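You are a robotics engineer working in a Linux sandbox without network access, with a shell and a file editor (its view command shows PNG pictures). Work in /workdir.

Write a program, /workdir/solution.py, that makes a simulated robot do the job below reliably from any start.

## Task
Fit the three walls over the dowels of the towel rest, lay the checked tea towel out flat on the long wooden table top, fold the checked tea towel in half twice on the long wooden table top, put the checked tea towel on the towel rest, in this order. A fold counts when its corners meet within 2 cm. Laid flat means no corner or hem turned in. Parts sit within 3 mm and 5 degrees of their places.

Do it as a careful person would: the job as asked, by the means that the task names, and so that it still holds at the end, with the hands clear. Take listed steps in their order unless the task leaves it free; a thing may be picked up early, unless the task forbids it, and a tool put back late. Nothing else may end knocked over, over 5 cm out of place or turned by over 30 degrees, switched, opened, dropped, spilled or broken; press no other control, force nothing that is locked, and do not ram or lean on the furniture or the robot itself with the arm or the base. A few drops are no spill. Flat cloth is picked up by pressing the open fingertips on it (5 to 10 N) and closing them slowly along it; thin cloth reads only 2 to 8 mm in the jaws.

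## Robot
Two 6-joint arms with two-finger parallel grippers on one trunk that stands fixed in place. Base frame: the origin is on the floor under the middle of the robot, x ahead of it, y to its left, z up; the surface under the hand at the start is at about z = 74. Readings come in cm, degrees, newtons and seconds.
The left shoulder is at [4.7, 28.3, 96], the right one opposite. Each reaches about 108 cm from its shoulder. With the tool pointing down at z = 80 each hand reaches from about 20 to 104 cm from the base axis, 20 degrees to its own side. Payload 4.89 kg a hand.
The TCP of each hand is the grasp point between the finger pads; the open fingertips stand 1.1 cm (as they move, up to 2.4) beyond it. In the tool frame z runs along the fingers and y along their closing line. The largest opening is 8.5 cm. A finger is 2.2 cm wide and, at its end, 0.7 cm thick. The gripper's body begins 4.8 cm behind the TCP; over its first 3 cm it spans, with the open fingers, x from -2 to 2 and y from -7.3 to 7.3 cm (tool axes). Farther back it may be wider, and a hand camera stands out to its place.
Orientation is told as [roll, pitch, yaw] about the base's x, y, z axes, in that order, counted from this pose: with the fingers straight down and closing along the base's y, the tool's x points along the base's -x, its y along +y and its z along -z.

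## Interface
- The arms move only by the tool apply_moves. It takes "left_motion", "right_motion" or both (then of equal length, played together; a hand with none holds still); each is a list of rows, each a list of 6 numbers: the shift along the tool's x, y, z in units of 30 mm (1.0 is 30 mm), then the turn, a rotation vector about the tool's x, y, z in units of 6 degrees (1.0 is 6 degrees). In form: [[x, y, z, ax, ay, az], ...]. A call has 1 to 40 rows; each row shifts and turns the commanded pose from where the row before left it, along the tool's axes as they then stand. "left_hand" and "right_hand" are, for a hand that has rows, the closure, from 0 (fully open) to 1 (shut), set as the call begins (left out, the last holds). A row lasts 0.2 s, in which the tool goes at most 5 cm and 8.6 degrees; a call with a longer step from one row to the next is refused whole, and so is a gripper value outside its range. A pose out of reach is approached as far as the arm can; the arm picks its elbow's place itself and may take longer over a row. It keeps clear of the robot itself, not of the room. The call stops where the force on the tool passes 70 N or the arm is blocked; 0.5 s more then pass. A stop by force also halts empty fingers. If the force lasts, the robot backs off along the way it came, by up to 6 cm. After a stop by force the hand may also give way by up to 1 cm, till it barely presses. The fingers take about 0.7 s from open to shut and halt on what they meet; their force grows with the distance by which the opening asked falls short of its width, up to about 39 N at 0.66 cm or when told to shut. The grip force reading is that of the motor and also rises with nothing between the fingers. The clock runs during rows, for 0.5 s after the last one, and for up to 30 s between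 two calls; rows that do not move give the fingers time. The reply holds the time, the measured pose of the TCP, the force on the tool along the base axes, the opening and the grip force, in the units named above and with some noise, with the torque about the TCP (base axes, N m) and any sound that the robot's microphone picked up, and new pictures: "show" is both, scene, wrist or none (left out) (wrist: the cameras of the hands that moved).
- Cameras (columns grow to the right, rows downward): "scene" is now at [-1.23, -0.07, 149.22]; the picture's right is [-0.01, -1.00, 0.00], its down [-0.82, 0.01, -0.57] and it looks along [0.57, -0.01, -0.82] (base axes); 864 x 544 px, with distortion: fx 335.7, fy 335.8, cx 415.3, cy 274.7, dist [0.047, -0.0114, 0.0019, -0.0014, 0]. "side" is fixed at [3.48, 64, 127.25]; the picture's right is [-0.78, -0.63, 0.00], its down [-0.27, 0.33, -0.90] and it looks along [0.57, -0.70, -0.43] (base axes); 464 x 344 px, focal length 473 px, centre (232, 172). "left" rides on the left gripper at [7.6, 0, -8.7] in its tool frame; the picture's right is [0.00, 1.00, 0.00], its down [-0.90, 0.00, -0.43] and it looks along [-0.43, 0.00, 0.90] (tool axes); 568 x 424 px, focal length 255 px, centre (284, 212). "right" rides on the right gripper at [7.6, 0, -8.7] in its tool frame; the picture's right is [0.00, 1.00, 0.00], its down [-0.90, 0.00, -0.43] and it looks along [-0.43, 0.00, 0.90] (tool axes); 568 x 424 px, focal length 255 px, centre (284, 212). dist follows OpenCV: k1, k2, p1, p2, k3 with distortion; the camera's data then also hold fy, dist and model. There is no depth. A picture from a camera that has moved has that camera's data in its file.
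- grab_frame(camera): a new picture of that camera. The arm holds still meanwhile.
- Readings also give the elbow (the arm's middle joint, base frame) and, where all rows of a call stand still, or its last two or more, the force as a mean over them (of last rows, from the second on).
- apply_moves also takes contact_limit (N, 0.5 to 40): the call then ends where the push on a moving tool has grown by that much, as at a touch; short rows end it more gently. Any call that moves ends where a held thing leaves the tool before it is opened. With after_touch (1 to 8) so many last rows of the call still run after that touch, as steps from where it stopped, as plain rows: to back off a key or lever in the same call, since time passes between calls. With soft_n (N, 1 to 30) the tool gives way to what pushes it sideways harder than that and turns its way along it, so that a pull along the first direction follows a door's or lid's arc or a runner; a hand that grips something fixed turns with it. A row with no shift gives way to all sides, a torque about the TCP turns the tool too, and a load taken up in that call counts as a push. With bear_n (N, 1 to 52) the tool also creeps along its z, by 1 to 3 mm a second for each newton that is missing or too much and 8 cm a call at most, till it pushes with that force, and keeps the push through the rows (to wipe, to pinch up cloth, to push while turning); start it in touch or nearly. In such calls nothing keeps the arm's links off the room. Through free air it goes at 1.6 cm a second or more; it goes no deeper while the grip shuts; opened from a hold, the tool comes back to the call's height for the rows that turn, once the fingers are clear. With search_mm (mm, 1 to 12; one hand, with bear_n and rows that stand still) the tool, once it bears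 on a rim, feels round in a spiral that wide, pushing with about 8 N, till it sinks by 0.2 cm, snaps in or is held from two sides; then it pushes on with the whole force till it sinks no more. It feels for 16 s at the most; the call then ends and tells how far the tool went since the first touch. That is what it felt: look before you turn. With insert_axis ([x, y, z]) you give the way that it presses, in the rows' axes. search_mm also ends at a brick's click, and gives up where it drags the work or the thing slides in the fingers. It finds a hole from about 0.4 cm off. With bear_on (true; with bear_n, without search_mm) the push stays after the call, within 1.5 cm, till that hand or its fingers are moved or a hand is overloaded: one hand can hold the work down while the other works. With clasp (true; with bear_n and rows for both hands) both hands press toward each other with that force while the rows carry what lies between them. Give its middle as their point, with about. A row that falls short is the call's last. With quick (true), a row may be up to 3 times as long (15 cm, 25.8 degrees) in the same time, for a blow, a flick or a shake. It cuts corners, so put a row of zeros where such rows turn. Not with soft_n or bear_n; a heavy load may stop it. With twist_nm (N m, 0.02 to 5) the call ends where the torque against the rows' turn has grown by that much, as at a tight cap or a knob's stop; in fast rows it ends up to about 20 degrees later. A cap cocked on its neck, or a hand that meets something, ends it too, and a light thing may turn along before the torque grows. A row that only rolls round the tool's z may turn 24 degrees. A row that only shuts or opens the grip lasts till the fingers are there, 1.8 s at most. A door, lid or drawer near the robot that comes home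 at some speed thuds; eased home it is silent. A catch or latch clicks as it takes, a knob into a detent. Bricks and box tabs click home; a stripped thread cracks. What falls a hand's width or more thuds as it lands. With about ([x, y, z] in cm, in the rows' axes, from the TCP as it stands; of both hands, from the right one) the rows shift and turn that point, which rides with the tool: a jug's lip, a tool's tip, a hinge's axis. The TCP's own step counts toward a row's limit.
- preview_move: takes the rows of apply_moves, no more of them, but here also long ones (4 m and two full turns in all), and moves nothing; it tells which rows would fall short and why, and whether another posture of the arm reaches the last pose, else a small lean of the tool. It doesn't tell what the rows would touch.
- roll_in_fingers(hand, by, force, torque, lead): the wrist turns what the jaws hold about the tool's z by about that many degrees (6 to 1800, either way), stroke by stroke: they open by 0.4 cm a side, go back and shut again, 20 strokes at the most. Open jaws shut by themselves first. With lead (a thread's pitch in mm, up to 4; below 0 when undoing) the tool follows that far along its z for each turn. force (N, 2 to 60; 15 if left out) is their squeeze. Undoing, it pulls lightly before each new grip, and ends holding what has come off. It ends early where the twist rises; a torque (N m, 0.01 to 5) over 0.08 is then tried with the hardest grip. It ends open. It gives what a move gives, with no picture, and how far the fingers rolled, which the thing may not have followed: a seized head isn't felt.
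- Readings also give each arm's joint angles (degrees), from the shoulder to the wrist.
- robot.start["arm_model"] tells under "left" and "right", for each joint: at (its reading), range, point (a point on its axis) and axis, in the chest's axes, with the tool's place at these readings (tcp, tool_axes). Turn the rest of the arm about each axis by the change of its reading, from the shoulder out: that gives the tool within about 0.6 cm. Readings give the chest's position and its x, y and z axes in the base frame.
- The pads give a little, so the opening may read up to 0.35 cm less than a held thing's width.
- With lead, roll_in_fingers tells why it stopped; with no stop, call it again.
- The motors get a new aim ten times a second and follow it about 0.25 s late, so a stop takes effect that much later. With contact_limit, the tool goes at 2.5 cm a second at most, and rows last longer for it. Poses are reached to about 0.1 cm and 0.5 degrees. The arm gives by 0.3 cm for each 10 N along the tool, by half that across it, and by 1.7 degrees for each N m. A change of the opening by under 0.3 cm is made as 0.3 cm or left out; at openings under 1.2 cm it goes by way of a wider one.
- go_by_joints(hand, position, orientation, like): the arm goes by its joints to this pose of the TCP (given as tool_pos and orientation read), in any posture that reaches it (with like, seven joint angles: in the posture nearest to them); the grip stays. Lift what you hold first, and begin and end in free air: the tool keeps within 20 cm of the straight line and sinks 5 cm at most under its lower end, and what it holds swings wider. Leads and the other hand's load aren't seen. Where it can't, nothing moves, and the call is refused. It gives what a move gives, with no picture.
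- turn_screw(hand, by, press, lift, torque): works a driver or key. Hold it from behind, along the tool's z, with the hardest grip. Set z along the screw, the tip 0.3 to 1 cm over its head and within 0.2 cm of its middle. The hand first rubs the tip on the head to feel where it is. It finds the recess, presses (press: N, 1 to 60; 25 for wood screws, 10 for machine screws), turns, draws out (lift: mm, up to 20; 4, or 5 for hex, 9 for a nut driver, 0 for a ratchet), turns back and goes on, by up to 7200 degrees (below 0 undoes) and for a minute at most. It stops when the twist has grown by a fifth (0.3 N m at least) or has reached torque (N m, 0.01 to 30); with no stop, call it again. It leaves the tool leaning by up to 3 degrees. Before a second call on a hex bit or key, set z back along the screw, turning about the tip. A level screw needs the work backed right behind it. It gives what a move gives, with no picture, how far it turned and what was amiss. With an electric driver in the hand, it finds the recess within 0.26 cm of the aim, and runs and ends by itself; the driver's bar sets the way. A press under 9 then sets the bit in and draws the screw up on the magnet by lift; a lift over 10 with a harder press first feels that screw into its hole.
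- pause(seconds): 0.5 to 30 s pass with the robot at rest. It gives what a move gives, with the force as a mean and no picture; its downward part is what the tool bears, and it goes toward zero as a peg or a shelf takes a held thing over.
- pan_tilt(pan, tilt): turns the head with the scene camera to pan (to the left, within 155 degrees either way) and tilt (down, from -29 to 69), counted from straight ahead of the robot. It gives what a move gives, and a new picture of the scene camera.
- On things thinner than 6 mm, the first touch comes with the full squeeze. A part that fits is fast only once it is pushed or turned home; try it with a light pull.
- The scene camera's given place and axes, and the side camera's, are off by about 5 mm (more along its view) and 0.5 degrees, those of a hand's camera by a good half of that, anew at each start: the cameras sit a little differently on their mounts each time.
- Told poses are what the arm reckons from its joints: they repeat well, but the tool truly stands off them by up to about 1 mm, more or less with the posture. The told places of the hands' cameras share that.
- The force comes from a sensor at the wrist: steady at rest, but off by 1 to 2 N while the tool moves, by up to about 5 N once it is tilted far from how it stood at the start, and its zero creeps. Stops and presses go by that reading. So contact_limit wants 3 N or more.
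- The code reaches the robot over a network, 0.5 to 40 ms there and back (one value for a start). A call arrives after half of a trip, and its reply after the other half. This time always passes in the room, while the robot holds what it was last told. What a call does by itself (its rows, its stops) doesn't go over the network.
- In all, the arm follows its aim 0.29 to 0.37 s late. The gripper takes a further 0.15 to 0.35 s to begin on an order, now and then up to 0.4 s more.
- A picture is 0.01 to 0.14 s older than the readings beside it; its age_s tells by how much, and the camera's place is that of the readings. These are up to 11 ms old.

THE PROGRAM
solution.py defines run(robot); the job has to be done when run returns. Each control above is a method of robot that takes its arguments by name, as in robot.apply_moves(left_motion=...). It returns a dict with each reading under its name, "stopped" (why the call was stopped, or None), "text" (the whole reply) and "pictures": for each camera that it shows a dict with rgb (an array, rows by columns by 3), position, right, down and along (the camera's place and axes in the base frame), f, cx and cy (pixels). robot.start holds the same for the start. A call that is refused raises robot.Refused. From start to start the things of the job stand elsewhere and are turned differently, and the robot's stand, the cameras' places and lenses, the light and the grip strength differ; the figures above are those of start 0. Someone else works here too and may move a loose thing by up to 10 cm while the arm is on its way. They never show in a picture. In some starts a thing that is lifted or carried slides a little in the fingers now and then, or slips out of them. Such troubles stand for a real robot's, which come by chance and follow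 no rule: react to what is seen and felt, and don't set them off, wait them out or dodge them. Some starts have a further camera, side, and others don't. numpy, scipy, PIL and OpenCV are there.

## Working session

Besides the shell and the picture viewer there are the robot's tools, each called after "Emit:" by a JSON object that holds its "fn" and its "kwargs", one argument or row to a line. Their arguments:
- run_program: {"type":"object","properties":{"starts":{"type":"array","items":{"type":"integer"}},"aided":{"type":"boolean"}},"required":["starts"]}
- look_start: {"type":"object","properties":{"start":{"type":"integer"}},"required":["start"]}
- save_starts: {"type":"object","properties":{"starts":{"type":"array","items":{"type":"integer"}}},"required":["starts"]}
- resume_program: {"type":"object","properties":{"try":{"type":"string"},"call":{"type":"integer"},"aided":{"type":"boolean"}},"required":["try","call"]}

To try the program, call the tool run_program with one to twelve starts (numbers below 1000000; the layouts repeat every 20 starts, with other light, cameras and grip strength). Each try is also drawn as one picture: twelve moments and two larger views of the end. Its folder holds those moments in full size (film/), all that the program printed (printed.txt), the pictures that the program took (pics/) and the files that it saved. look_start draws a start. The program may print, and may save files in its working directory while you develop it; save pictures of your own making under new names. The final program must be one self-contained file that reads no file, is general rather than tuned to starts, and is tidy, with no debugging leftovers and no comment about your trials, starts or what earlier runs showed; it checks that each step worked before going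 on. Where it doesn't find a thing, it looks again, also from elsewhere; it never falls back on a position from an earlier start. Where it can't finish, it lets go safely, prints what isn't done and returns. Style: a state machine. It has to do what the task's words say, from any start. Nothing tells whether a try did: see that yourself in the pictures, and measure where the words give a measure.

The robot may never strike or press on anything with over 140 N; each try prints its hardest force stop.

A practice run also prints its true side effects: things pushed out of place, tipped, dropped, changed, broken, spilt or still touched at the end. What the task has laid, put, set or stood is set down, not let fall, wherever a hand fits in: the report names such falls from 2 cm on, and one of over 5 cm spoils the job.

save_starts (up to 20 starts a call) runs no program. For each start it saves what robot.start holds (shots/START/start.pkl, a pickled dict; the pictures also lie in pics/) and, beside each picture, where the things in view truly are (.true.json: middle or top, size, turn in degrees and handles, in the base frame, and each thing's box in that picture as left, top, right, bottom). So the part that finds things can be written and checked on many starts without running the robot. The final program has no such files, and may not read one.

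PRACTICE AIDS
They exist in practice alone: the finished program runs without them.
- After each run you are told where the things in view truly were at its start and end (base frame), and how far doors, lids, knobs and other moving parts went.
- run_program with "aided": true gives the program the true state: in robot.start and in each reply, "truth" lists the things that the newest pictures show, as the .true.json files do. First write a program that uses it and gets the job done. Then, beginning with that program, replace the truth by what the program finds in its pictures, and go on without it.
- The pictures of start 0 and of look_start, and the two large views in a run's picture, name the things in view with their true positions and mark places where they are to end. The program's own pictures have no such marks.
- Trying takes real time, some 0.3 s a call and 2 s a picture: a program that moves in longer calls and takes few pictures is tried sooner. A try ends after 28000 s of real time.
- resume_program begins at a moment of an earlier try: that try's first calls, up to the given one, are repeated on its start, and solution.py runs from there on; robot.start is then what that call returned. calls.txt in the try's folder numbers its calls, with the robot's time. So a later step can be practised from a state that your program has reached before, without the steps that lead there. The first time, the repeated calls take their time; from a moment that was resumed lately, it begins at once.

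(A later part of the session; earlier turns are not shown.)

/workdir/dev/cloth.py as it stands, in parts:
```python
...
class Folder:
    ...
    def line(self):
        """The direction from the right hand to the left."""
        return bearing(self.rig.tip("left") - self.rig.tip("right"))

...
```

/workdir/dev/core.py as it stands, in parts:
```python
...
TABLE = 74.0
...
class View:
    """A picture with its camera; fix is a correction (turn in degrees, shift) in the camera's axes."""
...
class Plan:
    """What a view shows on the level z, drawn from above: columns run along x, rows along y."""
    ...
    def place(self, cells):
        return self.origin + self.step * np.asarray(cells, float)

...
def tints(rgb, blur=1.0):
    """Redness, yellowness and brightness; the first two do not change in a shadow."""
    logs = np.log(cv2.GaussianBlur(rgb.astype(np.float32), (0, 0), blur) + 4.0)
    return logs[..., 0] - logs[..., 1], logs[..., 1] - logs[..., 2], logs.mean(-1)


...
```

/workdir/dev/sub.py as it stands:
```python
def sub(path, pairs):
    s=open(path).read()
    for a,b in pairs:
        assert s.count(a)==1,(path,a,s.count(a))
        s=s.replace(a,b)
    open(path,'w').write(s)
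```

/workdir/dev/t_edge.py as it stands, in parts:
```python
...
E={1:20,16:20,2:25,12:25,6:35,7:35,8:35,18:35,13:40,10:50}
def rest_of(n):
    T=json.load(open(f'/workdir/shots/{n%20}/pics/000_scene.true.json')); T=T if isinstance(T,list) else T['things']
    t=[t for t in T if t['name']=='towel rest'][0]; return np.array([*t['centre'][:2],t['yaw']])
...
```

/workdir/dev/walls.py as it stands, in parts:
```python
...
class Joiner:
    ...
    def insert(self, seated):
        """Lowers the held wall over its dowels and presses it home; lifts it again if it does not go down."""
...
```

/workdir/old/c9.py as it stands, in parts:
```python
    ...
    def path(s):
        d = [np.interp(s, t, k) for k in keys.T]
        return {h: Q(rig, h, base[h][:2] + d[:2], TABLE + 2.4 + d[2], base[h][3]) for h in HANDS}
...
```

```bash
cd /workdir; cat dev/clothvis.py; cat dev/cloth.py
```

```text
# ---------------------------------------------------------------- seeing the towel

TOWEL = np.array([44.5, 29.6])
# The outlines (along x, along y) of the towel when flat, folded once and folded twice.
FLAT, HALF, QUARTER = np.array([29.0, 43.8]), np.array([29.3, 22.0]), np.array([14.9, 22.0])


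class Outline:
    """The towel as a view shows it on a level: the largest patch of red squares and the lines between them."""

    def __init__(self, view, middle, size, z=TABLE + 0.3):
        self.plan = plan = Plan(view, middle, size, 0.2, z)
        table = table_tints(Plan(view, view.on_level([view.middle], z)[0], 100, 1.0, z))
        red, yellow, bright = tints(plan.rgb, 0.7)
        self.red = plan.opened(plan.seen & (bright > 2.8) & (red - yellow - table[0] + table[1] > 0.48), 0.6)
        labels, count = ndimage.label(cv2.dilate(self.red.astype(np.uint8), plan.disc(2.2)))
        patch = labels == 1 + np.argmax(ndimage.sum(self.red, labels, range(1, max(count, 1) + 1)))
        self.mask = ndimage.binary_fill_holes(plan.closed(self.red & patch, 2.2))
        self.points = plan.place(np.argwhere(self.mask)[:, ::-1])
        self.area = len(self.points) * plan.step ** 2
        self.whole = not (patch & ~ndimage.binary_erosion(plan.seen)).any()

    def tip(self, outward, among=None):
        """The point that lies farthest in a direction, and the direction from it into the cloth."""
        points = self.points if among is None else self.points[among]
        if not len(points):
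            raise Setback("the towel is not where it was seen")
        reach = points @ unit(outward)
        point = points[reach > reach.max() - 0.15].mean(0)
        around = self.points[np.linalg.norm(self.points - point, axis=1) < 4.5]
        return point, bearing(around.mean(0) - point)

    def around(self, point, radius):
        return np.linalg.norm(self.points - point, axis=1) < radius

    def covers(self, points):
        return self.plan.sample(self.mask, points) > 0.5

    def agrees_with(self, earlier):
        """Whether the cloth lies as in an earlier outline, wherever this one shows it."""
        plan = self.plan
        lit = ndimage.binary_erosion(plan.seen & (tints(plan.rgb)[2] > 3.5), plan.disc(2.0))
        return not plan.opened(lit & (self.mask != earlier.covers(plan.places())), 1.6).any()

    def grid_turn(self, point, radius, direction):
        """The direction of the white lines around a point, against a direction: from -45 to 45."""
        shade = cv2.GaussianBlur(self.red.astype(np.float32), (0, 0), 1.5)
        slope = cv2.Sobel(shade, cv2.CV_32F, 1, 0) + 1j * cv2.Sobel(shade, cv2.CV_32F, 0, 1)
        slope = slope[self.mask][self.around(point, radius)]
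        return wrap(np.degrees(np.angle(np.sum(slope ** 4))) / 4 - direction, 90)


class Sheet:
    """The rectangle round an outline. Its own x runs about along the base's, whichever side is longer."""

    def __init__(self, outline):
        self.outline = outline
        turn = wrap(cv2.minAreaRect(outline.points.astype(np.float32))[2], 90)
        local = placed([0, 0, -turn], outline.points)
        low, high = np.percentile(local, [0.5, 99.5], axis=0)
        self.size = (high - low) / 0.99 + outline.plan.step
        self.frame = np.append(placed([0, 0, turn], (low + high) / 2), turn)
        self.tips = [outline.tip(placed([0, 0, turn], quadrant)) for quadrant in QUADRANTS]
        self.corners = np.array([point for point, _ in self.tips])
        depth = ndimage.distance_transform_edt(~outline.mask) * outline.plan.step
        ends = QUADRANTS * self.size / 2
        self.dent = max(outline.plan.sample(depth, placed(self.frame, np.linspace(a, b, 40))).max()
                        for a, b in zip(ends, np.roll(ends, 1, axis=0)))

    def measures(self, size, under, over, dent):
        """Whether the outline fills a rectangle of this size."""
        return bool((self.size > size - under).all() and (self.size < size + over).all() and self.dent < dent)

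    def edge_tips(self, side):
        """The corners of the near (side -1) or far (1) edge, for each hand the one on its side."""
        return {"right": self.tips[0 if side < 0 else 1], "left": self.tips[3 if side < 0 else 2]}

    def shows_long_edge(self, side):
        """Whether the towel lies roughly open, with a long edge on the near (side -1) or far (1) side."""
        (right, _), (left, _) = self.edge_tips(side).values()
        return 39 < np.linalg.norm(left - right) < 46 and self.outline.area > 750

    def on_side(self, outward, along=0.0):
        """The point of the outline on one side (a unit vector in the sheet's frame), this far from its middle."""
        local = placed([0, 0, -self.frame[2]], self.outline.points - self.frame[:2])
        strip = np.abs(local @ across(outward) - along) < 1.5
        return placed(self.frame, np.max(local[strip] @ outward) * np.asarray(outward) + along * across(outward))

    def on_middle_line(self, outward):
        """The point where the white line nearest to the middle of a side runs into that side."""
        end = self.on_side(outward)
        inward = -placed([0, 0, self.frame[2]], outward)
        offsets = np.arange(-2.4, 2.41, 0.1)
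        grid = end + np.linspace(0.6, 4.5, 14)[:, None, None] * inward + offsets[:, None] * across(inward)
        redness = ndimage.uniform_filter1d(self.outline.plan.sample(self.outline.red, grid).mean(0), 9)
        return end + offsets[np.argmin(redness)] * across(inward)


# ---------------------------------------------------------------- handling the towel

PRESS = 7.0
EMPTY = 0.1
SURE_GRIP = 0.17
DRAG = 6.0
HANG_LEVEL = TABLE + 56.0
TRAIL = heading(66)
# How layered cloth is taken along a line: its thickness; where the right hand pinches, from the line's closed end;
# the line's height at its open end, what it is shortened by and its slope when raised; how far from the open end
# and how wide the left hand grips; and how far under the line each hand's fingertips then lie.
Ridge = collections.namedtuple("Ridge", "thickness pinch_at height shortening slope along opening depths")
MIDDLE_RIDGE = Ridge(0.0, (0.7, 0.0), 1.2, 0.0, 42.0, 3.0, 5.0, {"right": 2.3, "left": 2.3})
CREASE_RIDGE = Ridge(0.5, (1.2, -0.5), 1.0, 1.2, 45.0, 5.0, 6.5, {"right": 2.0, "left": 2.8})


class Folder:
    """Lays the towel out beside the rest, folds it and puts it on the rest."""

    def __init__(self, rig, rest, edge):
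        self.rig, self.rest, self.edge = rig, rest, edge
        near = np.clip(edge + 9, 35, 54)
        self.middle = np.array([near + TOWEL[1] / 2, rest[1] + 19.5 + TOWEL[0] / 2])
        self.last_seen = None
        self.trailing = -1

    # ---- looking

    def level_at(self, point):
        return PLATE_TOP if off_plate(self.rest, point) < 0 else TABLE

    def search(self):
        """Where the towel is, as the head sees it or else a hand."""
        rig = self.rig
        rig.travel(PARKING, **jaws(HANDS, FULL_OPENING))
        lookouts = [("left", y) for y in (40, 10)] + [("right", y) for y in (-20, -50)]
        for camera, y in [("scene", 0)] + lookouts:
            if camera in HANDS:
                rig.travel(dict(PARKING, **{camera: pose_at((self.edge + 20, y), TABLE + 42)}))
            outline = Outline(rig.look(camera), (self.edge + 26, 5), (70, 130))
            if outline.area > 100:
                return outline.points.mean(0)
        raise Setback("the towel was not found")

    def survey(self):
        """The whole towel as a hand sees it from above."""
        rig = self.rig
        for height in (41, 41, 47, 47):
            over = self.search() if self.last_seen is None else self.last_seen
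            hand, other = HANDS if over[1] > self.rest[1] + 12 else HANDS[::-1]
            rig.park(other)
            eye = pose_at((max(over[0], 36), over[1]), TABLE + height)
            eye[:2] -= 0.55 * height * across(np.radians(rig.behind_tip(hand, eye)[4:]))
            rig.travel({hand: eye}, **jaws([hand], FULL_OPENING))
            outline = Outline(rig.look(hand, ABOVE_FINGERS), over, 90, self.level_at(over) + 0.3)
            self.last_seen = (outline.points.min(0) + outline.points.max(0)) / 2 if outline.area > 100 else None
            sketch("survey", outline, rig)  # DEV
            if self.last_seen is not None and outline.whole:
                return outline
        self.last_seen = None
        raise Setback("the towel was not seen whole")

    # ---- gripping

    def press(self, hands, force):
        """Lowers the fingertips until they bear on what is under them."""
        for rows in (7, 4, 4, 4):
            hovering = [hand for hand in hands if self.rig.force(hand)[2] < 0.6 * force]
            if hovering:
                self.rig.hold(hovering, rows, bear_n=force)

    def pinch(self, tips, opening, steps=1, hovering=()):
        """Presses the open fingertips down at these poses and shuts them; returns the hands that got nothing.

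        The hovering hands have bare table under their fingertips, and shut just above it.
        """
        rig, pressing = self.rig, [hand for hand in tips if hand not in hovering]
        rig.glide({hand: raised(tip, 0.8) for hand, tip in tips.items()}, 14.0, **jaws(tips, opening))
        for hand in hovering:
            rig.settle(hand, rig.behind_tip(hand, raised(tips[hand], 0.18)))
            rig.hold([hand], **jaws([hand], 0))
        if pressing:
            self.press(pressing, PRESS)
            for width in np.linspace(opening, 0, steps + 1)[1:]:
                if rig.hold(pressing, bear_n=PRESS, **jaws(pressing, width)):
                    raise Setback("the fingers jammed on the table")
        rig.move({hand: raised(rig.pose(hand), 2) for hand in tips}, 8.0, **jaws(tips, 0))
        note("   pinched", opening, hovering, [(h, rig.opening(h), rig.now[h + "_grasp_force"]) for h in tips])  # DEV
        return [hand for hand in tips if rig.opening(hand) < SURE_GRIP]

    def corner_close_by(self, hand, point, inward):
        """Looks again at a corner under a hand; returns its place, its direction into the cloth and the outline."""
        close = Outline(self.rig.look(hand, ABOVE_FINGERS), point, 20, self.level_at(point) + 0.3)
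        seen, direction = close.tip(-heading(inward), close.around(point, 5.0))
        sketch("close", close, self.rig, [(seen, direction)])  # DEV
        if np.linalg.norm(seen - point) > 4.0:
            raise Setback("the towel is not where it was seen")
        return seen, wrap(direction, near=inward), close

    def take_corners(self, corners, inset=1.9, opening=4.9):
        """Takes corners (hand -> point, direction into the cloth, direction that it will have) along their middles.

        Returns for each hand the yaw at which the cloth leaves it in that later direction.
        """
        rig, turns, aims = self.rig, {}, {}
        for hand, (point, inward, later) in corners.items():
            inward = wrap(inward, near=later)
            midway = (inward + later) / 2
            turns[hand] = wrap(midway, 180, rig.azimuth(hand, point) - 30 * SIDE[hand]) - midway
            aims[hand] = (point, inward)
        for attempt in range(3):
            rig.travel({hand: pose_at(point + inset * heading(inward), TABLE + 12, inward + turns[hand])
                        for hand, (point, inward) in aims.items()}, **jaws(aims, FULL_OPENING))
            tips, hovering, width = {}, [], opening + 0.5 * attempt
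            for hand in aims:
                point, inward, close = self.corner_close_by(hand, *aims[hand])
                aims[hand] = (point, inward)
                depth = inset + 0.5 * attempt
                tips[hand] = pose_at(point + depth * heading(inward), self.level_at(point), inward + turns[hand])
                if not close.covers(placed([*point, inward], [[depth + 1, -width / 2], [depth + 1, width / 2]])).any():
                    hovering.append(hand)
            aims = {hand: aims[hand] for hand in self.pinch(tips, width, hovering=hovering)}
            if not aims:
                return {hand: later + turns[hand] for hand, (_, _, later) in corners.items()}
        raise Setback("a corner would not come into the fingers")

    def holds(self, hand):
        return EMPTY < self.rig.opening(hand) < 2.0

    def check_hold(self, hands=HANDS):
        if not all(self.holds(hand) for hand in hands):
            raise Setback("the towel slipped out of the fingers")

    def let_go(self, hands, opening, away=(0, 0)):
        rig = self.rig
        rig.hold(hands, **jaws(hands, opening))
        shift = np.r_[away, 0, 0, 0, 0]
        rig.glide({hand: [raised(rig.tip(hand) + shift, by) for by in (2.5, 14)] for hand in hands}, 14.0)

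    def put_down(self):
        """Sets whatever the hands still hold of the towel down on the table and lets go."""
        rig = self.rig
        self.last_seen = None
        lifted = [hand for hand in HANDS if self.holds(hand) and rig.tip(hand)[2] > TABLE + 4]
        idle = [hand for hand in HANDS if hand not in lifted]
        if idle:
            rig.hold(idle, **jaws(idle, 5.5))
            rig.travel({hand: PARKING[hand] for hand in idle})
        if lifted:
            here = np.mean([rig.tip(hand) for hand in lifted], axis=0)
            shift = np.r_[self.middle + [3, 0] - here[:2], 0, 0, 0, 0]
            rig.glide({hand: [raised(rig.tip(hand), max(TABLE + 35 - here[2], 0)),
                              pose_at(rig.tip(hand) + shift, TABLE + 35, rig.tip(hand)[3]),
                              pose_at(rig.tip(hand) + shift, TABLE + 3, rig.tip(hand)[3])] for hand in lifted}, 14.0)
            self.let_go(lifted, 5.5)

    # ---- two hands on one edge

    def span(self):
        return np.linalg.norm((self.rig.tip("left") - self.rig.tip("right"))[:3])

    def line(self):
        """The direction from the right hand to the left."""
        return bearing(self.rig.tip("left") - self.rig.tip("right"))

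    def carry(self, waypoints, line, yaws, span, speed, lean=(0.0, 0.0)):
        """Takes the middle between the hands through waypoints (x, y, z); the lean comes in over the last two."""
        shares = np.clip(np.arange(len(waypoints)) - len(waypoints) + 3, 0, 2) / 2
        self.rig.glide({hand: [pose_at(np.asarray(point[:2]) + SIDE[hand] * span / 2 * heading(line), point[2],
                                       yaws[hand], share * np.asarray(lean))
                               for point, share in zip(waypoints, shares)] for hand in HANDS}, speed)
        self.check_hold()

    def stretch(self):
        """Draws the hands apart until the cloth between them is taut; returns how far apart they then are."""
        rig = self.rig
        pull = np.r_[heading(self.line()) * (57 - self.span()) / 2, 0, 0, 0, 0]
        rig.move({hand: rig.pose(hand) + SIDE[hand] * pull for hand in HANDS}, 2.4, contact_limit=3)
        note("   stretched", self.span(), rig.force("left"), rig.force("right"))  # DEV
        self.check_hold()
        return self.span()

    @staticmethod
    def hang_point(end, direction, drop, drag=DRAG):
        """Where the hands begin so that cloth which hangs by drop ends laid out behind the point end."""
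        return np.append(end - (drop + drag) * direction, TABLE + drop + 3)

    def lay(self, end, direction, drop, line, yaws, span, drag=DRAG, low=0.4):
        """Lets the hanging cloth touch down, drags it straight and lays it out behind the hands."""
        way = ((drop + drag, drop + 1), (drop - 4, drop - 4), (3, 3), (0, low))
        self.rig.hold(HANDS, 3)
        if drop < 21: report("   hanging %s %s" % (self.rig.force("left"), self.rig.force("right")), self.rig)  # DEV
        self.carry([np.append(end - back * direction, TABLE + height) for back, height in way], line, yaws, span, 9.0)

    # ---- laying the towel flat

    def draw_out(self, outline):
        """Lifts the heap by its sharpest tip and drags it, which leaves a corner trailing."""
        rig = self.rig
        tips = [outline.tip(heading(angle)) for angle in range(0, 360, 20)]

        def awkwardness(tip):
            point, inward = tip
            grip = point + 2.5 * heading(inward)
            return (outline.around(point, 4.0).mean() * outline.area
                    + 10 * max(6.0 - abs(off_plate(self.rest, grip)), 0) + 10 * max(self.edge + 5 - grip[0], 0)
                    + 10 * max(35 - grip[0], 0) + 3 * max(-rig.slack("left", pose_at(grip, TABLE + 12)), 0))

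        point, inward = min(tips, key=awkwardness)
        rig.park("right", None if point[1] > -8 else RIGHT_ASIDE)
        yaw = self.take_corners({"left": (point, inward, inward)}, 2.5, 5.0)["left"]
        centre = np.array([self.drag_lane() + 2, self.middle[1] + 1])
        start, end = centre + 23 * TRAIL, centre - 23 * TRAIL
        rig.glide({"left": [raised(rig.tip("left"), 18), pose_at(start, HANG_LEVEL, yaw)]}, 20.0)
        self.check_hold(["left"])
        rig.glide({"left": [pose_at(start, TABLE + 50, yaw), pose_at(end, TABLE + 12, yaw), pose_at(end, TABLE + 3, yaw)]},
                  16.0)
        self.let_go(["left"], 5.5)
        self.last_seen = centre - 5 * TRAIL

    def drag_lane(self):
        return max(self.edge + 19, 45)

    def lay_diagonal(self, outline):
        """Hangs the towel by its trailing corner, takes the opposite one and lays it down doubled over."""
        rig = self.rig
        x, y = self.drag_lane(), self.middle[1]
        yaws = self.take_corners({"left": (*outline.tip(TRAIL), -90)})
        rig.glide({"left": [pose_at(rig.tip("left")[:2] - [0, 8], TABLE + 22, yaws["left"]),
                            pose_at((x, y - 21), HANG_LEVEL, yaws["left"])]}, 20.0)
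        self.check_hold(["left"])
        rig.glide({"left": [pose_at((x, y + shift), TABLE + height, yaws["left"])
                            for shift, height in ((-21, 52), (18, 24))]}, 14.0)
        self.check_hold(["left"])
        rig.travel({"right": pose_at((x, y - 12), TABLE + 26, 90)}, **jaws(["right"], FULL_OPENING))
        tail = Outline(rig.look("right", ABOVE_FINGERS), (x, y - 10), 50)
        sketch("tail", tail, rig, [tail.tip([0, -1])])  # DEV
        yaws.update(self.take_corners({"right": (*tail.tip([0, -1]), 90)}))
        end, back = self.middle - [TOWEL[1] / 2, 3], np.array([-1.0, 0])
        self.carry([self.hang_point(end, back, 24)], 90, yaws, min(self.span(), 38), 16.0)
        span = self.stretch()
        self.lay(end, back, 24, 90, yaws, span - 2)
        self.let_go(HANDS, 5.5)
        self.last_seen = end + [12, 0]
        return span

    def open_out(self, outline):
        """Takes the upper flap of the doubled towel by its long edge and lays the towel out from it."""
        right, left = outline.tip([0, -1]), outline.tip([0, 1])
        along = unit(left[0] - right[0])
        outward, centre = -across(along), (left[0] + right[0]) / 2
        side = np.sign(outline.grid_turn(centre + 9 * outward, 6.0, bearing(along)))
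        flap = outline.tip(outward + 0.2 * side * -along, (outline.points - centre) @ along * -side > -2)
        note("   flap", outline.grid_turn(centre + 9 * outward, 6.0, bearing(along)), flap, (flap[0] - centre) @ outward)  # DEV
        if (flap[0] - centre) @ outward < 14:
            raise Setback("the towel shows no free flap")
        self.lay_from({"left": left, "right": flap} if side > 0 else {"left": flap, "right": right}, 1)

    def lay_from(self, corners, way):
        """Takes two corners of a long edge, and lays the towel out away from the robot (way 1) or toward it (-1)."""
        direction = np.array([way, 0.0])
        yaws = self.take_corners({hand: (*corners[hand], -SIDE[hand] * (90 + 45 * way)) for hand in HANDS})
        drop = TOWEL[1] - 1.5
        end = np.array([self.middle[0] - TOWEL[1] / 2 + 1 if way < 0 else max(self.edge + 40, 61), self.middle[1]])
        span = min(self.span() - 2, 36)
        start = (self.rig.tip("left") + self.rig.tip("right"))[:3] / 2
        hang = self.hang_point(end, direction, drop)
        self.carry([np.append((2 * start + hang)[:2] / 3, TABLE + 20), hang], 90, yaws, span, 16.0)
        span = self.stretch()
        self.lay(end, direction, drop, 90, yaws, span - 0.8)
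        self.let_go(HANDS, 5.5)
        self.last_seen = end - 14 * direction
        self.trailing = -way

    def lay_again(self, sheet):
        """Lays the towel out anew, from the edge that trailed last time if that lies open."""
        side = self.trailing if sheet.shows_long_edge(self.trailing) else -self.trailing
        self.lay_from(sheet.edge_tips(side), side)

    def smooth(self, sheet):
        """Draws the corners outward under the fingertips, two at a time, which takes the slack out of the towel."""
        rig = self.rig
        for side in (-self.trailing, self.trailing):
            inward = {hand: sheet.frame[2] - SIDE[hand] * (90 + 45 * side) for hand in HANDS}
            yaws = {hand: wrap(inward[hand], 180) for hand in HANDS}
            corners = {hand: point for hand, (point, _) in sheet.edge_tips(side).items()}
            rig.travel({hand: pose_at(corners[hand], TABLE + 12, yaws[hand]) for hand in HANDS}, **jaws(HANDS, FULL_OPENING))
            corners = {hand: self.corner_close_by(hand, corners[hand], inward[hand])[0] for hand in HANDS}
            slack = max(TOWEL[0] - np.linalg.norm(corners["left"] - corners["right"]), 0)
            rig.glide({hand: [pose_at(corners[hand] + 2.4 * heading(inward[hand]), TABLE + height, yaws[hand])
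                              for height in (6, 0.9)] for hand in HANDS}, 10.0, **jaws(HANDS, 0.5))
            self.press(HANDS, 4.0)
            pulls = {hand: placed([0, 0, sheet.frame[2]], [1.5 * side, SIDE[hand] * (slack / 2 + 0.5)]) for hand in HANDS}
            rig.move({hand: rig.pose(hand) + np.r_[pulls[hand], 0, 0, 0, 0] for hand in HANDS}, 2.0, bear_n=4.0)
            note("   smoothed", slack, rig.force("left"), rig.force("right"))  # DEV
            rig.glide({hand: [raised(rig.tip(hand), by) for by in (1, 8)] for hand in HANDS}, 10.0)
            report("   then", rig)  # DEV

    # ---- folding

    def check_unmoved(self, hand, sheet):
        """Looks whether the towel under a hand still lies as it was surveyed."""
        close = Outline(self.rig.look(hand, ABOVE_FINGERS), self.rig.tip(hand), 30, TABLE + 0.5)
        sketch("unmoved", close, self.rig)  # DEV
        if not close.agrees_with(sheet.outline):
            raise Setback("the towel is not where it was seen")

    def fold_across(self, sheet):
        """Pinches up the middles of both long edges, so that the halves hang together, and lays them down."""
        rig = self.rig
        near, far = sheet.on_middle_line([-1, 0]), sheet.on_middle_line([1, 0])
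        line = bearing(far - near)
        tips = {"right": pose_at(near + 0.9 * heading(line), TABLE, line),
                "left": pose_at(far - 0.9 * heading(line), TABLE, line)}
        rig.travel({hand: raised(tip, 10) for hand, tip in tips.items()}, **jaws(HANDS, FULL_OPENING))
        for hand in HANDS:
            self.check_unmoved(hand, sheet)
        if self.pinch(tips, 4.4, steps=2):
            raise Setback("the middle of the towel did not come into the fingers")
        yaws, span, drop = {hand: 0.0 for hand in HANDS}, max(self.span(), TOWEL[1] - 2.1), TOWEL[0] / 2 - 2.3
        end, direction = self.middle - [0, TOWEL[0] / 2 - 3], np.array([0, -1.0])
        self.carry([np.append((near + far) / 2, TABLE + 0.6 * drop), self.hang_point(end, direction, drop, drag=9)],
                   0, yaws, span, 9.0)
        self.lay(end, direction, drop, 0, yaws, span, drag=9, low=0.6)
        self.let_go(HANDS, 3.0, 1.5 * direction)
        self.last_seen = end + [0, 9]

    def take_ridge(self, sheet, closed_end, open_end, ridge):
        """Pinches a line across the layers at its closed end and raises that, so that they stand together as a
        tent; then grips the tent from both sides near its open end and brings the line level."""
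        rig = self.rig
        inward, line = unit(closed_end - open_end), bearing(open_end - closed_end)
        yaws = {"right": line, "left": line - 180}
        pivot = np.append(open_end + 0.5 * inward, TABLE + ridge.height)
        length = np.linalg.norm(closed_end - open_end) - 0.5 - ridge.shortening

        def on_ridge(hand, along, below, slope):
            out, up = np.append(inward, 0), np.array([0, 0, 1.0])
            cos, sin = heading(slope)
            point = pivot + along * (cos * out + sin * up) + below * (sin * out - cos * up)
            return pose_at(point, point[2], yaws[hand], lean_toward(inward, slope))

        grip = pose_at(closed_end + placed([0, 0, line], ridge.pinch_at), TABLE + ridge.thickness, line)
        rig.travel({"right": raised(grip, 10), "left": on_ridge("left", 1.0, -9, ridge.slope)},
                   **jaws(["right"], FULL_OPENING))
        self.check_unmoved("right", sheet)
        if self.pinch({"right": grip}, 4.5, steps=2):
            raise Setback("the crease did not come into the fingers")
        rig.glide({"right": [on_ridge("right", length, ridge.depths["right"], slope)
                             for slope in np.linspace(10, ridge.slope, 5)]}, 10.0)
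        self.check_hold(["right"])
        rig.glide({"left": [on_ridge("left", ridge.along, below, ridge.slope) for below in (-4, ridge.depths["left"])]},
                  8.0, **jaws(["left"], ridge.opening))
        report("   tent", rig, "left")  # DEV
        for width in (2.5, 0):
            rig.hold(["left"], **jaws(["left"], width))
        note("   squeezed", rig.opening("left"), rig.now["left_grasp_force"])  # DEV
        self.check_hold()
        rig.glide({hand: [raised(on_ridge(hand, along, ridge.depths[hand], slope),
                                 length * (heading(ridge.slope)[1] - heading(slope)[1]))
                          for slope in np.linspace(ridge.slope, 0, 6)[1:]]
                   for hand, along in (("right", length), ("left", ridge.along))}, 10.0)

    def fold_along(self, sheet):
        """Lifts the doubled towel along its middle and lays it down toward the robot."""
        self.take_ridge(sheet, sheet.on_side([0, -1]), sheet.on_side([0, 1]), MIDDLE_RIDGE)
        yaws, span, drop = {"right": 90.0, "left": -90.0}, self.span(), TOWEL[1] / 2 - 2.2
        direction = np.array([-1.0, 0])
        end = np.array([max(self.edge + 13, 43), max(sheet.frame[1], self.middle[1] - 10)])
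        self.carry([self.hang_point(end - 5 * direction, direction, drop)], 90, yaws, span, 9.0)
        self.lay(end - 5 * direction, direction, drop, 90, yaws, span, low=1.2)
        for back, speed in ((4, 9.0), (0, 5.0)):
            self.carry([np.append(end - back * direction, TABLE + 1.2)], 90, yaws, span, speed, lean_toward(-direction, 45))
        self.let_go(HANDS, 1.5, 3 * direction)
        self.last_seen = end + [6, 0]

    def put_on_rest(self, sheet):
        """Takes the folded towel by its last crease and lays it between the rest's walls."""
        turn, reach = sheet.frame[2], sheet.size[1] / 2 - 2
        closed_end, open_end = (sheet.on_side([-1, 0], side * reach) + placed([0, 0, turn], [0.5, -2 * side])
                                for side in (1, -1))
        self.take_ridge(sheet, closed_end, open_end, CREASE_RIDGE)
        span, start = self.span(), (self.rig.tip("left") + self.rig.tip("right"))[:2] / 2
        self.carry([np.append(start + 12 * heading(turn), TABLE + 20)], turn + 90,
                   {hand: turn - 90 * SIDE[hand] for hand in HANDS}, span, 9.0)
        turn = wrap(self.rest[2] + 90, 180)
        yaws, away = {hand: turn - 90 * SIDE[hand] for hand in HANDS}, heading(turn)
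        centre = placed(self.rest, [0, -0.8])
        end = placed([*centre, turn], [-5.0, (CREASE_RIDGE.pinch_at[0] - CREASE_RIDGE.along - 0.5) / 2])
        way = [np.append(end + back * away, PLATE_TOP + height)
               for back, height in ((19, 18.8), (18.5, 15), (13, 9), (6, 2.5), (4, 1), (0, 1))]
        self.carry(way[:1], turn + 90, yaws, span, 12.0)
        self.rig.hold(HANDS, 3)
        report("   over", self.rig, "right")  # DEV
        self.carry(way[1:-1], turn + 90, yaws, span, 9.0, lean_toward(away, 22))
        self.carry(way[-1:], turn + 90, yaws, span, 5.0, lean_toward(away, 22))
        self.let_go(HANDS, 3.5, -1.5 * away)
        self.last_seen = centre
```

```bash
cd /workdir; cat dev/devtools.py dev/xlib.py dev/lg.py dev/sk.py dev/build.py dev/t_edge.py; grep -n "def find_table_edge" -A32 dev/wallvis.py; grep -n "edge" dev/walls.py
```

```text
import time as _time, pickle as _pickle
np.set_printoptions(precision=2, suppress=True, linewidth=220)
_LOG = open("log.txt", "w")
_T0 = _time.time()
_STATE = {"calls": 0, "t": 0.0}
def note(*a):
    print("[%4.0f|%5.1f]" % (_time.time() - _T0, _STATE["t"]), *[("%.2f" % x if isinstance(x, float) else x) for x in a], file=_LOG); _LOG.flush()
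_TR = open("trace.txt", "w")
def trace(rig, control, arguments):
    n = rig.now; _STATE["t"] = n["time"]
    hs = [h for h in HANDS if h + "_motion" in arguments]
    o = {k: v for k, v in arguments.items() if not k.endswith("motion")}
    print("%.1f" % n["time"], control, [len(arguments[h + "_motion"]) for h in hs], o, *["%s %s F%s w%.2f g%.0f" % (h[0], rig.pose(h), rig.force(h), rig.opening(h), n[h + "_grasp_force"]) for h in hs], n["stopped"] or "", n.get("sound", ""), file=_TR); _TR.flush()
    extra = [l for l in n["text"].split("\n") if not l.startswith(("time", "left", "right", "chest", "head"))]
    if extra: print("     ", extra, file=_TR)
def truth_of(rig, name="checked tea towel", camera="scene", key=None):
    r = rig.robot.grab_frame(camera=camera)
    t = [t for t in r.get("truth", []) if t["name"] == name and (key is None or key in t)]
    return t[0] if t else None
def corners_of(rig, tag, camera="scene"):
    t = truth_of(rig, camera=camera)
    if t is None and camera == "scene":
        t = truth_of(rig, camera="left")
    if t is None:
        note(tag, "no truth"); return None
    note(tag, t["own_corners"], t["lies_open"], t.get("top_z"))
    return np.array(t["own_corners"])

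def patch_start(robot):
    if "left_tool_pos" not in robot.start:
        robot.start.update({k: v for k, v in robot.pause(seconds=0.5).items() if k not in robot.start})
    if "arm_model" not in robot.start:
        robot.start["arm_model"] = {"left": {"point": [[6, 42, 0]]}, "right": {"point": [[6, -42, 0]]}}

_N = {"n": 0}
def report(tag, rig, camera="scene"):
    """truth of the towel, from a fresh picture"""
    if "truth" not in rig.robot.start: return None
    t = truth_of(rig, camera=camera)
    if t is None: note(tag, "no truth"); return None
    return tell(tag, t)
def tell(tag, t):
    K = np.array(t["own_corners"])
    note(tag, t["own_corners"], t["lies_open"], t.get("top_z"), "gaps", [round(float(np.linalg.norm(K[i] - K[j])), 1) for i, j in ((0, 1), (3, 2), (0, 3), (1, 2), (0, 2), (1, 3))])
    return K
_look = Rig.look
def _look2(self, camera, rows=None):
    r = self.robot.grab_frame(camera=camera)
    self.truth = r.get("truth", [])
    return View(r["pictures"][camera], self.fix[camera], rows)
Rig.look = _look2
def sketch(tag, outline, rig, tips=()):
    plan = outline.plan
    im = np.clip(plan.rgb, 0, 255).astype(np.uint8)[..., ::-1].copy()
    k = 3 if tag == "close" else 1
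    im = cv2.resize(im, None, fx=k, fy=k, interpolation=cv2.INTER_LINEAR)
    P = lambda p: tuple(int(round(v)) for v in (plan.cell(p[:2]) + 0.5) * k - 0.5)
    c, _ = cv2.findContours(cv2.resize(outline.mask.astype(np.uint8), None, fx=k, fy=k, interpolation=0), 0, 1)
    cv2.drawContours(im, c, -1, (0, 200, 0), 1)
    t = [t for t in getattr(rig, "truth", []) if t["name"] == "checked tea towel"]
    if t:
        for p in t[0]["own_corners"]: cv2.circle(im, P(np.array(p)), 3, (255, 0, 0), -1)
        if tag == "survey": tell("   seen", t[0])
    for p, d in tips: cv2.arrowedLine(im, P(p), P(p + 4 * heading(d)), (0, 255, 255), 1)
    if tag == "survey": im = im[65:-65, 65:-65]
    im = np.ascontiguousarray(np.rot90(im[::-1]))
    _N["n"] += 1
    cv2.putText(im, "%d %s %.0f" % (_N["n"], tag, _STATE["t"]), (3, 16), 0, 0.55, (0, 0, 0), 3); cv2.putText(im, "%d %s %.0f" % (_N["n"], tag, _STATE["t"]), (3, 16), 0, 0.55, (255, 255, 255), 1)
    cv2.imwrite("sk_%03d_%s.png" % (_N["n"], tag), im)
def keep(tag, joiner, view, close, wall, upright, standing):
    _N["n"] += 1
    truth = [t for t in getattr(joiner.rig, "truth", []) if "wall" in t["name"]]
    note("stray", wall.kind, wall.frame, "upright", [w.frame for w in upright], [(t["name"][0], t["centre"], t["yaw"], t["tilt"]) for t in truth])
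    _pickle.dump(dict(view=view.picture, earlier=joiner.in_order[1].picture, close=close.picture, fix=joiner.rig.fix["right"], rest=joiner.frame, edge=joiner.edge, fitted=joiner.fitted, kind=wall.kind, standing=[(w.kind, w.holes) for w in standing], truth=truth), open("stray_%03d.pkl" % _N["n"], "wb"))
    im = close.rgb[..., ::-1].copy()
    for w, c in [(wall, (0, 255, 0))] + [(u, (255, 0, 0)) for u in upright]:
        q = close.project(np.c_[w.spine()[[0, -1]], [TABLE + 2.6] * 2]).astype(int); cv2.line(im, tuple(q[0]), tuple(q[1]), c, 1)
    cv2.imwrite("sk_%03d_stray.png" % _N["n"], im)
def oops(e):
    if not isinstance(e, Setback):
        import traceback; note(traceback.format_exc())
def setup(robot, rest=(59.5, -20.5, -85.0), edge=29.1):
    patch_start(robot)
    rig = Rig(robot); f = Folder(rig, np.array(rest), edge)
    return rig, f
ORDER = {}
def stack(tag, rig, camera="scene", order=None):
    """corner offsets against their mean, top layer first"""
    t = truth_of(rig, camera=camera) or truth_of(rig, camera="left") or truth_of(rig, camera="right")
    if t is None: note(tag, "no truth"); return
    K = np.array(t["own_corners"])[list(order or ORDER["o"])]
    gap = max(np.linalg.norm(a - b) for a in K for b in K)
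    note("%-10s" % tag, "mean", K.mean(0).round(1), "dx", (K[:, 0] - K[:, 0].mean()).round(1), "dy", (K[:, 1] - K[:, 1].mean()).round(1), "z", K[:, 2], "MAX %.1f" % gap, "top", t.get("top_z"), "w %.2f %.2f" % (rig.opening("left"), rig.opening("right")))
    return K
def profile(rig, point, tag="prof"):
    rig.travel({"left": pose_at(np.array(point[:2]) + [0, 3], point[2] + 3.0, -90, lean_toward([0, -1], 42))}, **jaws(["left"], 8.5))
    v = rig.look("left"); _N["n"] += 1
    cv2.imwrite("sk_%03d_%s.png" % (_N["n"], tag), cv2.resize(v.rgb[::-1, ::-1, ::-1][90:290, 134:434], None, fx=2, fy=2, interpolation=cv2.INTER_CUBIC))
import sys,re,glob
skip=('STATE survey','STATE check_','STATE locate','inspect','aim ','pressed','walls ','STATE fit_wall','STATE calibrate','calibrated','STATE put_towel','STATE put_wall','   then','hanging')
for d in sorted(glob.glob(f'/workdir/runs/{sys.argv[1]}_*')):
    if len(sys.argv)>2 and sys.argv[2]!='all' and d.split('start')[-1] not in sys.argv[2].split(','): continue
    print('==',d.split('/')[-1]); out=[]; last=''
    for l in open(d+'/log.txt'):
        m=re.match(r'^\[ *(\d+)\| *(\d+)\.\d\] (.*)',l.rstrip())
        if not m: continue
        t,l=m.group(2),m.group(3)
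        if any(l.startswith(s) or (s=='hanging' and s in l) for s in skip): continue
        l=re.sub(r' +',' ',l.replace("'",'').replace(', ',' ').replace('left','L').replace('right','R')).strip()
        if l.startswith('inserted'): l='ins%.1f'%float(re.findall(r'[-\d.]+',l)[2]); out[-1:]=[(out[-1] if out else '')+' '+l]; continue
        if l.startswith('seen'):
            v=re.search(r'\]\] ([\d.]+) ([\d.]+) gaps \[(.*)\]',l); g=sorted(map(float,v.group(3).split()))
            l='open %s'%v.group(1)+(' gaps %s'%g[:2] if g[1]<4 and g[2]>4 else ' MAXGAP %s'%g[-1] if g[-1]<6 else '')
        elif l.startswith('sheet'):
            n=list(map(float,re.findall(r'[-\d.]+',l))); l='%.1fx%.1f d%.1f'%tuple(n[:3])+(' a%.0f'%n[-1] if n[2]>2 else '')
        elif l.startswith('pinched'):
            l='p'+('h' if re.search(r'^pinched [\d.]+ \[[LR]',l) else '')+' '.join('%s%s'%(h,w) for h,w in re.findall(r'\(([LR]) ([\d.]+)',l))
        elif l.startswith('stretched'): l='span '+l.split()[1]
        elif l.startswith('smoothed'): l='slack '+l.split()[1]
        elif l.startswith('flap'): l='flap %s %s'%(l.split()[1],l.split()[-1])
        elif l.startswith('tent'): continue
        if l.startswith(('STATE','SETBACK')):
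            if l==last and 'survey' in l: continue
            out.append(t+' '+l.replace('STATE ','')[:130]); last=l
        elif out: out[-1]+=' | '+l[:150]
    print('\n'.join(out))
import sys,glob
sys.path.insert(0,'/workdir/dev')
from mont import mont
import cv2
f=[]
for d in sys.argv[2].split(','): f+=sorted(glob.glob(f'/workdir/runs/{d}/sk_*'))
if len(sys.argv)>3: f=[x for x in f if any(t in x for t in sys.argv[3].split(','))]
a,b=(list(map(int,sys.argv[4].split(':'))) if len(sys.argv)>4 else (0,999))
f=f[a:b]
cols=int(sys.argv[1])
mont('/workdir/v/a.png',cols,1800//cols,[cv2.imread(x) for x in f])
import sys,re
parts=['core','wallvis','walls','clothvis','cloth']
main=sys.argv[1]
src=''.join(open(f'/workdir/dev/{p}.py').read() for p in parts)
if main=='final':
    src+=open('/workdir/dev/job.py').read()
    src=''.join(l for l in src.splitlines(True) if not l.rstrip().endswith('# DEV'))
else:
    src+=open('/workdir/dev/job.py').read() if main.startswith('j') else ''
    src+='\n\n'+open('/workdir/dev/devtools.py').read()+open('/workdir/dev/xlib.py').read()+open(f'/workdir/dev/{main}.py').read()+'\n'+'\n'.join(sys.argv[2:])+'\n'
compile(src,'solution.py','exec')
open('/workdir/solution.py','w').write(src)
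import pickle,glob,sys,json
src=''.join(open(f'/workdir/dev/{p}.py').read() for p in ['core','wallvis'])
exec(compile(src,'all.py','exec'))
np.set_printoptions(precision=2,suppress=True,linewidth=250)
def load(f):
    d=json.load(open(f[:-4]+'.json')); d=dict(d); d['rgb']=cv2.imread(f)[...,::-1]; return d
E={1:20,16:20,2:25,12:25,6:35,7:35,8:35,18:35,13:40,10:50}
def rest_of(n):
    T=json.load(open(f'/workdir/shots/{n%20}/pics/000_scene.true.json')); T=T if isinstance(T,list) else T['things']
    t=[t for t in T if t['name']=='towel rest'][0]; return np.array([*t['centre'][:2],t['yaw']])
items=[(n,pickle.load(open(f'/workdir/shots/{n}/start.pkl','rb'))['pictures']['scene']) for n in range(20)]
for d in sorted(glob.glob('/workdir/runs/04[1-9]_*')):
    f=sorted(glob.glob(d+'/pics/*_scene.png'))
    f=[x for x in f if int(x.split('/')[-1][:3])<5]
    if f:
        try: items.append((int(d.split('start')[-1]),load(f[-1])))
        except Exception as e: print(d,e)
if __name__=='__main__':
    out=[]
    for n,p in items:
        out.append('%d:%.1f'%(n,find_table_edge(View(p),rest_of(n))-E.get(n%20,30)))
    print(*out)
    ims=[]
    for n,p in items[-6:]+[items[10]]:
        r=rest_of(n); pl=Plan(View(p),((r[0]+10)/2,5),(r[0]-10,70),0.25,TABLE); ims.append(np.rot90(pl.rgb[::-1,:,::-1].astype(np.uint8)))
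    sys.path.insert(0,'/workdir/dev'); from mont import mont; mont('/workdir/v/a.png',7,250,[np.ascontiguousarray(i) for i in ims])
135:def find_table_edge(view, rest):
136-    """How far ahead the table's near edge lies, between the robot and the rest."""
137-    plan = Plan(view, ((rest[0] - 14 + 13) / 2, 5), (rest[0] - 14 - 13, 70), 0.25, TABLE)
138-    _, yellow, bright = tints(plan.rgb)
139-    profile = np.median(bright + yellow, axis=0)
140-    return float(plan.place([np.argmax(profile[6:] - profile[:-6]) + 3, 0])[0])
141-
142-
143-def find_holes(view, z):
144-    """The holes that a view shows in dark wood on the level z, and that wood."""
145-    plan = Plan(view, view.on_level([view.middle], z)[0], 100, 0.1, z)
146-    wood = dark_wood(plan, table_tints(plan))
147-    response = -ring_response(plan, HOLE_RADIUS)
148-    peaks = (response == ndimage.maximum_filter(response, 11)) & (response > 0.45)
149-    holes = plan.place(np.argwhere(peaks)[:, ::-1])
150-    rims = holes[:, None] + 0.65 * heading(np.arange(0, 360, 30)).T
151-    bright = tints(plan.rgb)[2]
152-    dark = plan.sample(bright, rims).min(1) > plan.sample(bright, holes) + 0.25
153-    return holes[dark & (plan.sample(wood, rims).mean(1) > 0.7)], plan, wood
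154-
155-
156-def find_walls(view, floor=TABLE):
157-    """The walls that stand upright on a level in a view."""
158-    holes, plan, wood = find_holes(view, floor + WALL_HEIGHT)
159-    red, _, bright = tints(plan.rgb)
160-    matches = []
161-    for pair in itertools.combinations(range(len(holes)), 2):
162-        first, second = holes[list(pair)]
163-        span = np.linalg.norm(second - first)
164-        kind = min(HOLE_SPAN, key=lambda name: abs(HOLE_SPAN[name] - span))
165-        if abs(span / HOLE_SPAN[kind] - 1) > 0.035:
166-            continue
167-        axis = unit(second - first)
18:        self.frame = self.edge = None
42:        """Finds the plate, which way round it lies, and the table's edge before it."""
54:                    self.edge = self.edge or find_table_edge(scene, frame)
307:        place = find_free_place(view, self.frame, self.edge, wall)
```

```bash
cd /workdir; cat > /tmp/prof.py <<'E'
import sys; sys.path.insert(0,'/workdir/dev')
from t_edge import *
import matplotlib; matplotlib.use('Agg')
E
python3 -c "import matplotlib" 2>&1; cat > /tmp/prof.py <<'E'
import sys; sys.path.insert(0,'/workdir/dev')
from t_edge import *
H=len(items)
im=np.full((8*130,4*450,3),255,np.uint8)
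for k,(n,p) in enumerate(items):
    rest=rest_of(n)
    plan = Plan(View(p), ((rest[0] - 14 + 13) / 2, 5), (rest[0] - 14 - 13, 70), 0.25, TABLE)
    _, yellow, bright = tints(plan.rgb)
    xs=plan.place(np.c_[np.arange(bright.shape[1]),np.zeros(bright.shape[1])])[:,0]
    ox,oy=(k%4)*450,(k//4)*130
    for t,c,off in ((bright,(0,0,0),4.0),(yellow,(0,140,255),-0.6)):
        pr=np.median(t,axis=0)
        pts=np.c_[ox+(xs-10)*7.5,oy+125-(pr-off)*80].astype(np.int32); cv2.polylines(im,[pts],False,c,1)
    e=E.get(n%20,30); cv2.line(im,(int(ox+(e-10)*7.5),oy),(int(ox+(e-10)*7.5),oy+125),(0,200,0),1)
    cv2.putText(im,str(n),(ox+400,oy+20),0,0.6,(0,0,255),1)
cv2.imwrite('/workdir/v/a.png',im)
E
python3 /tmp/prof.py
```

```text
Traceback (most recent call last):
  File "<string>", line 1, in <module>
    import matplotlib
ModuleNotFoundError: No module named 'matplotlib'
```

View /workdir/v/a.png

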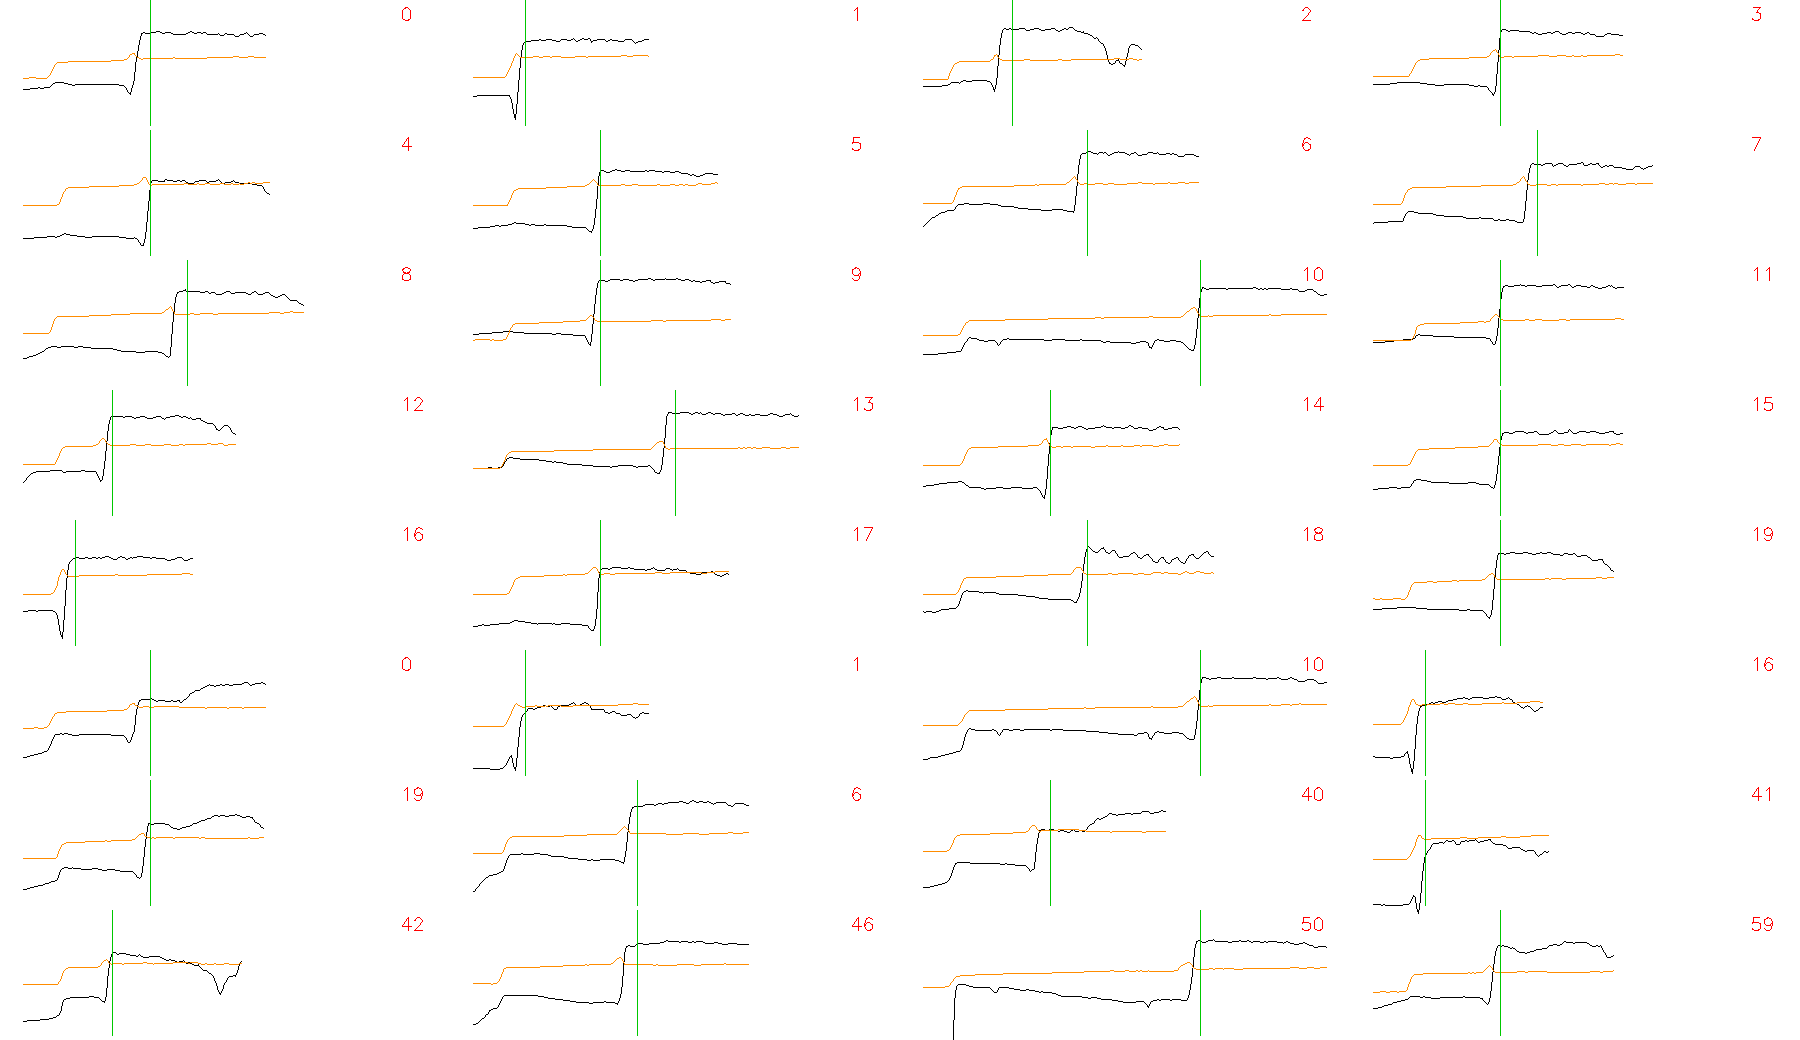

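```bash
cd /workdir; cat > /tmp/e.py <<'E'
import sys; sys.path.insert(0,'/workdir/dev')
from sub import sub
sub('/workdir/dev/wallvis.py',[('''    """How far ahead the table's near edge lies, between the robot and the rest."""
    plan = Plan(view, ((rest[0] - 14 + 13) / 2, 5), (rest[0] - 14 - 13, 70), 0.25, TABLE)
    _, yellow, bright = tints(plan.rgb)
    profile = np.median(bright + yellow, axis=0)
    return float(plan.place([np.argmax(profile[6:] - profile[:-6]) + 3, 0])[0])
''','''    """How far ahead the table's near edge lies: the first sharp fall in brightness from the rest toward the robot."""
    plan = Plan(view, ((rest[0] - 14 + 13) / 2, 5), (rest[0] - 14 - 13, 70), 0.25, TABLE)
    bright = tints(plan.rgb)[2]
    rise = np.percentile(bright[:, 6:] - bright[:, :-6], 35, axis=0)
    last = np.flatnonzero(rise >= min(0.25, 0.7 * rise.max()))[-1]
    return float(plan.place([last, 0])[0])
''')])
E
python3 /tmp/e.py; python3 dev/t_edge.py; cat > /tmp/prof.py <<'E'
import sys; sys.path.insert(0,'/workdir/dev')
from t_edge import *
out=[]
for k,(n,p) in enumerate(items):
    rest=rest_of(n)
    plan = Plan(View(p), ((rest[0] - 14 + 13) / 2, 5), (rest[0] - 14 - 13, 70), 0.25, TABLE)
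    bright = tints(plan.rgb)[2]
    rise = np.percentile(bright[:, 6:] - bright[:, :-6], 35, axis=0)
    xs=plan.place(np.c_[np.arange(len(rise))+3,np.zeros(len(rise))])[:,0]; e=E.get(n%20,30)
    out.append('%d:%.2f/%.2f'%(n,rise[abs(xs-e)<3].max(),rise[xs>e+2].max()))
print(*out)
E
python3 /tmp/prof.py
```

```text
0:-2.1 1:-0.8 2:-1.9 3:-0.4 4:-0.4 5:-0.6 6:-1.4 7:-1.4 8:-1.8 9:-0.8 10:-0.4 11:-0.1 12:-1.1 13:-1.6 14:-0.2 15:-0.2 16:-1.1 17:-0.4 18:-0.9 19:-0.9 0:-2.1 1:-0.8 10:-0.4 16:-1.1 19:-0.9 6:-1.4 40:-1.9 41:-0.3 42:-0.6 46:-1.9 50:-1.2 59:-1.1
0:0.56/0.01 1:0.80/0.03 2:0.70/0.04 3:0.74/0.01 4:0.77/0.01 5:0.69/0.02 6:0.70/0.00 7:0.65/0.04 8:0.74/-0.01 9:0.76/0.02 10:0.66/0.03 11:0.66/0.01 12:0.71/-0.00 13:0.64/0.03 14:0.82/0.05 15:0.65/0.01 16:0.86/0.00 17:0.73/0.02 18:0.61/0.05 19:0.75/-0.01 0:0.50/0.06 1:0.75/0.03 10:0.69/0.03 16:0.83/-0.00 19:0.67/0.04 6:0.60/0.01 40:0.51/0.04 41:0.76/0.02 42:0.60/0.06 46:0.64/0.01 50:0.68/0.03 59:0.70/0.04
```

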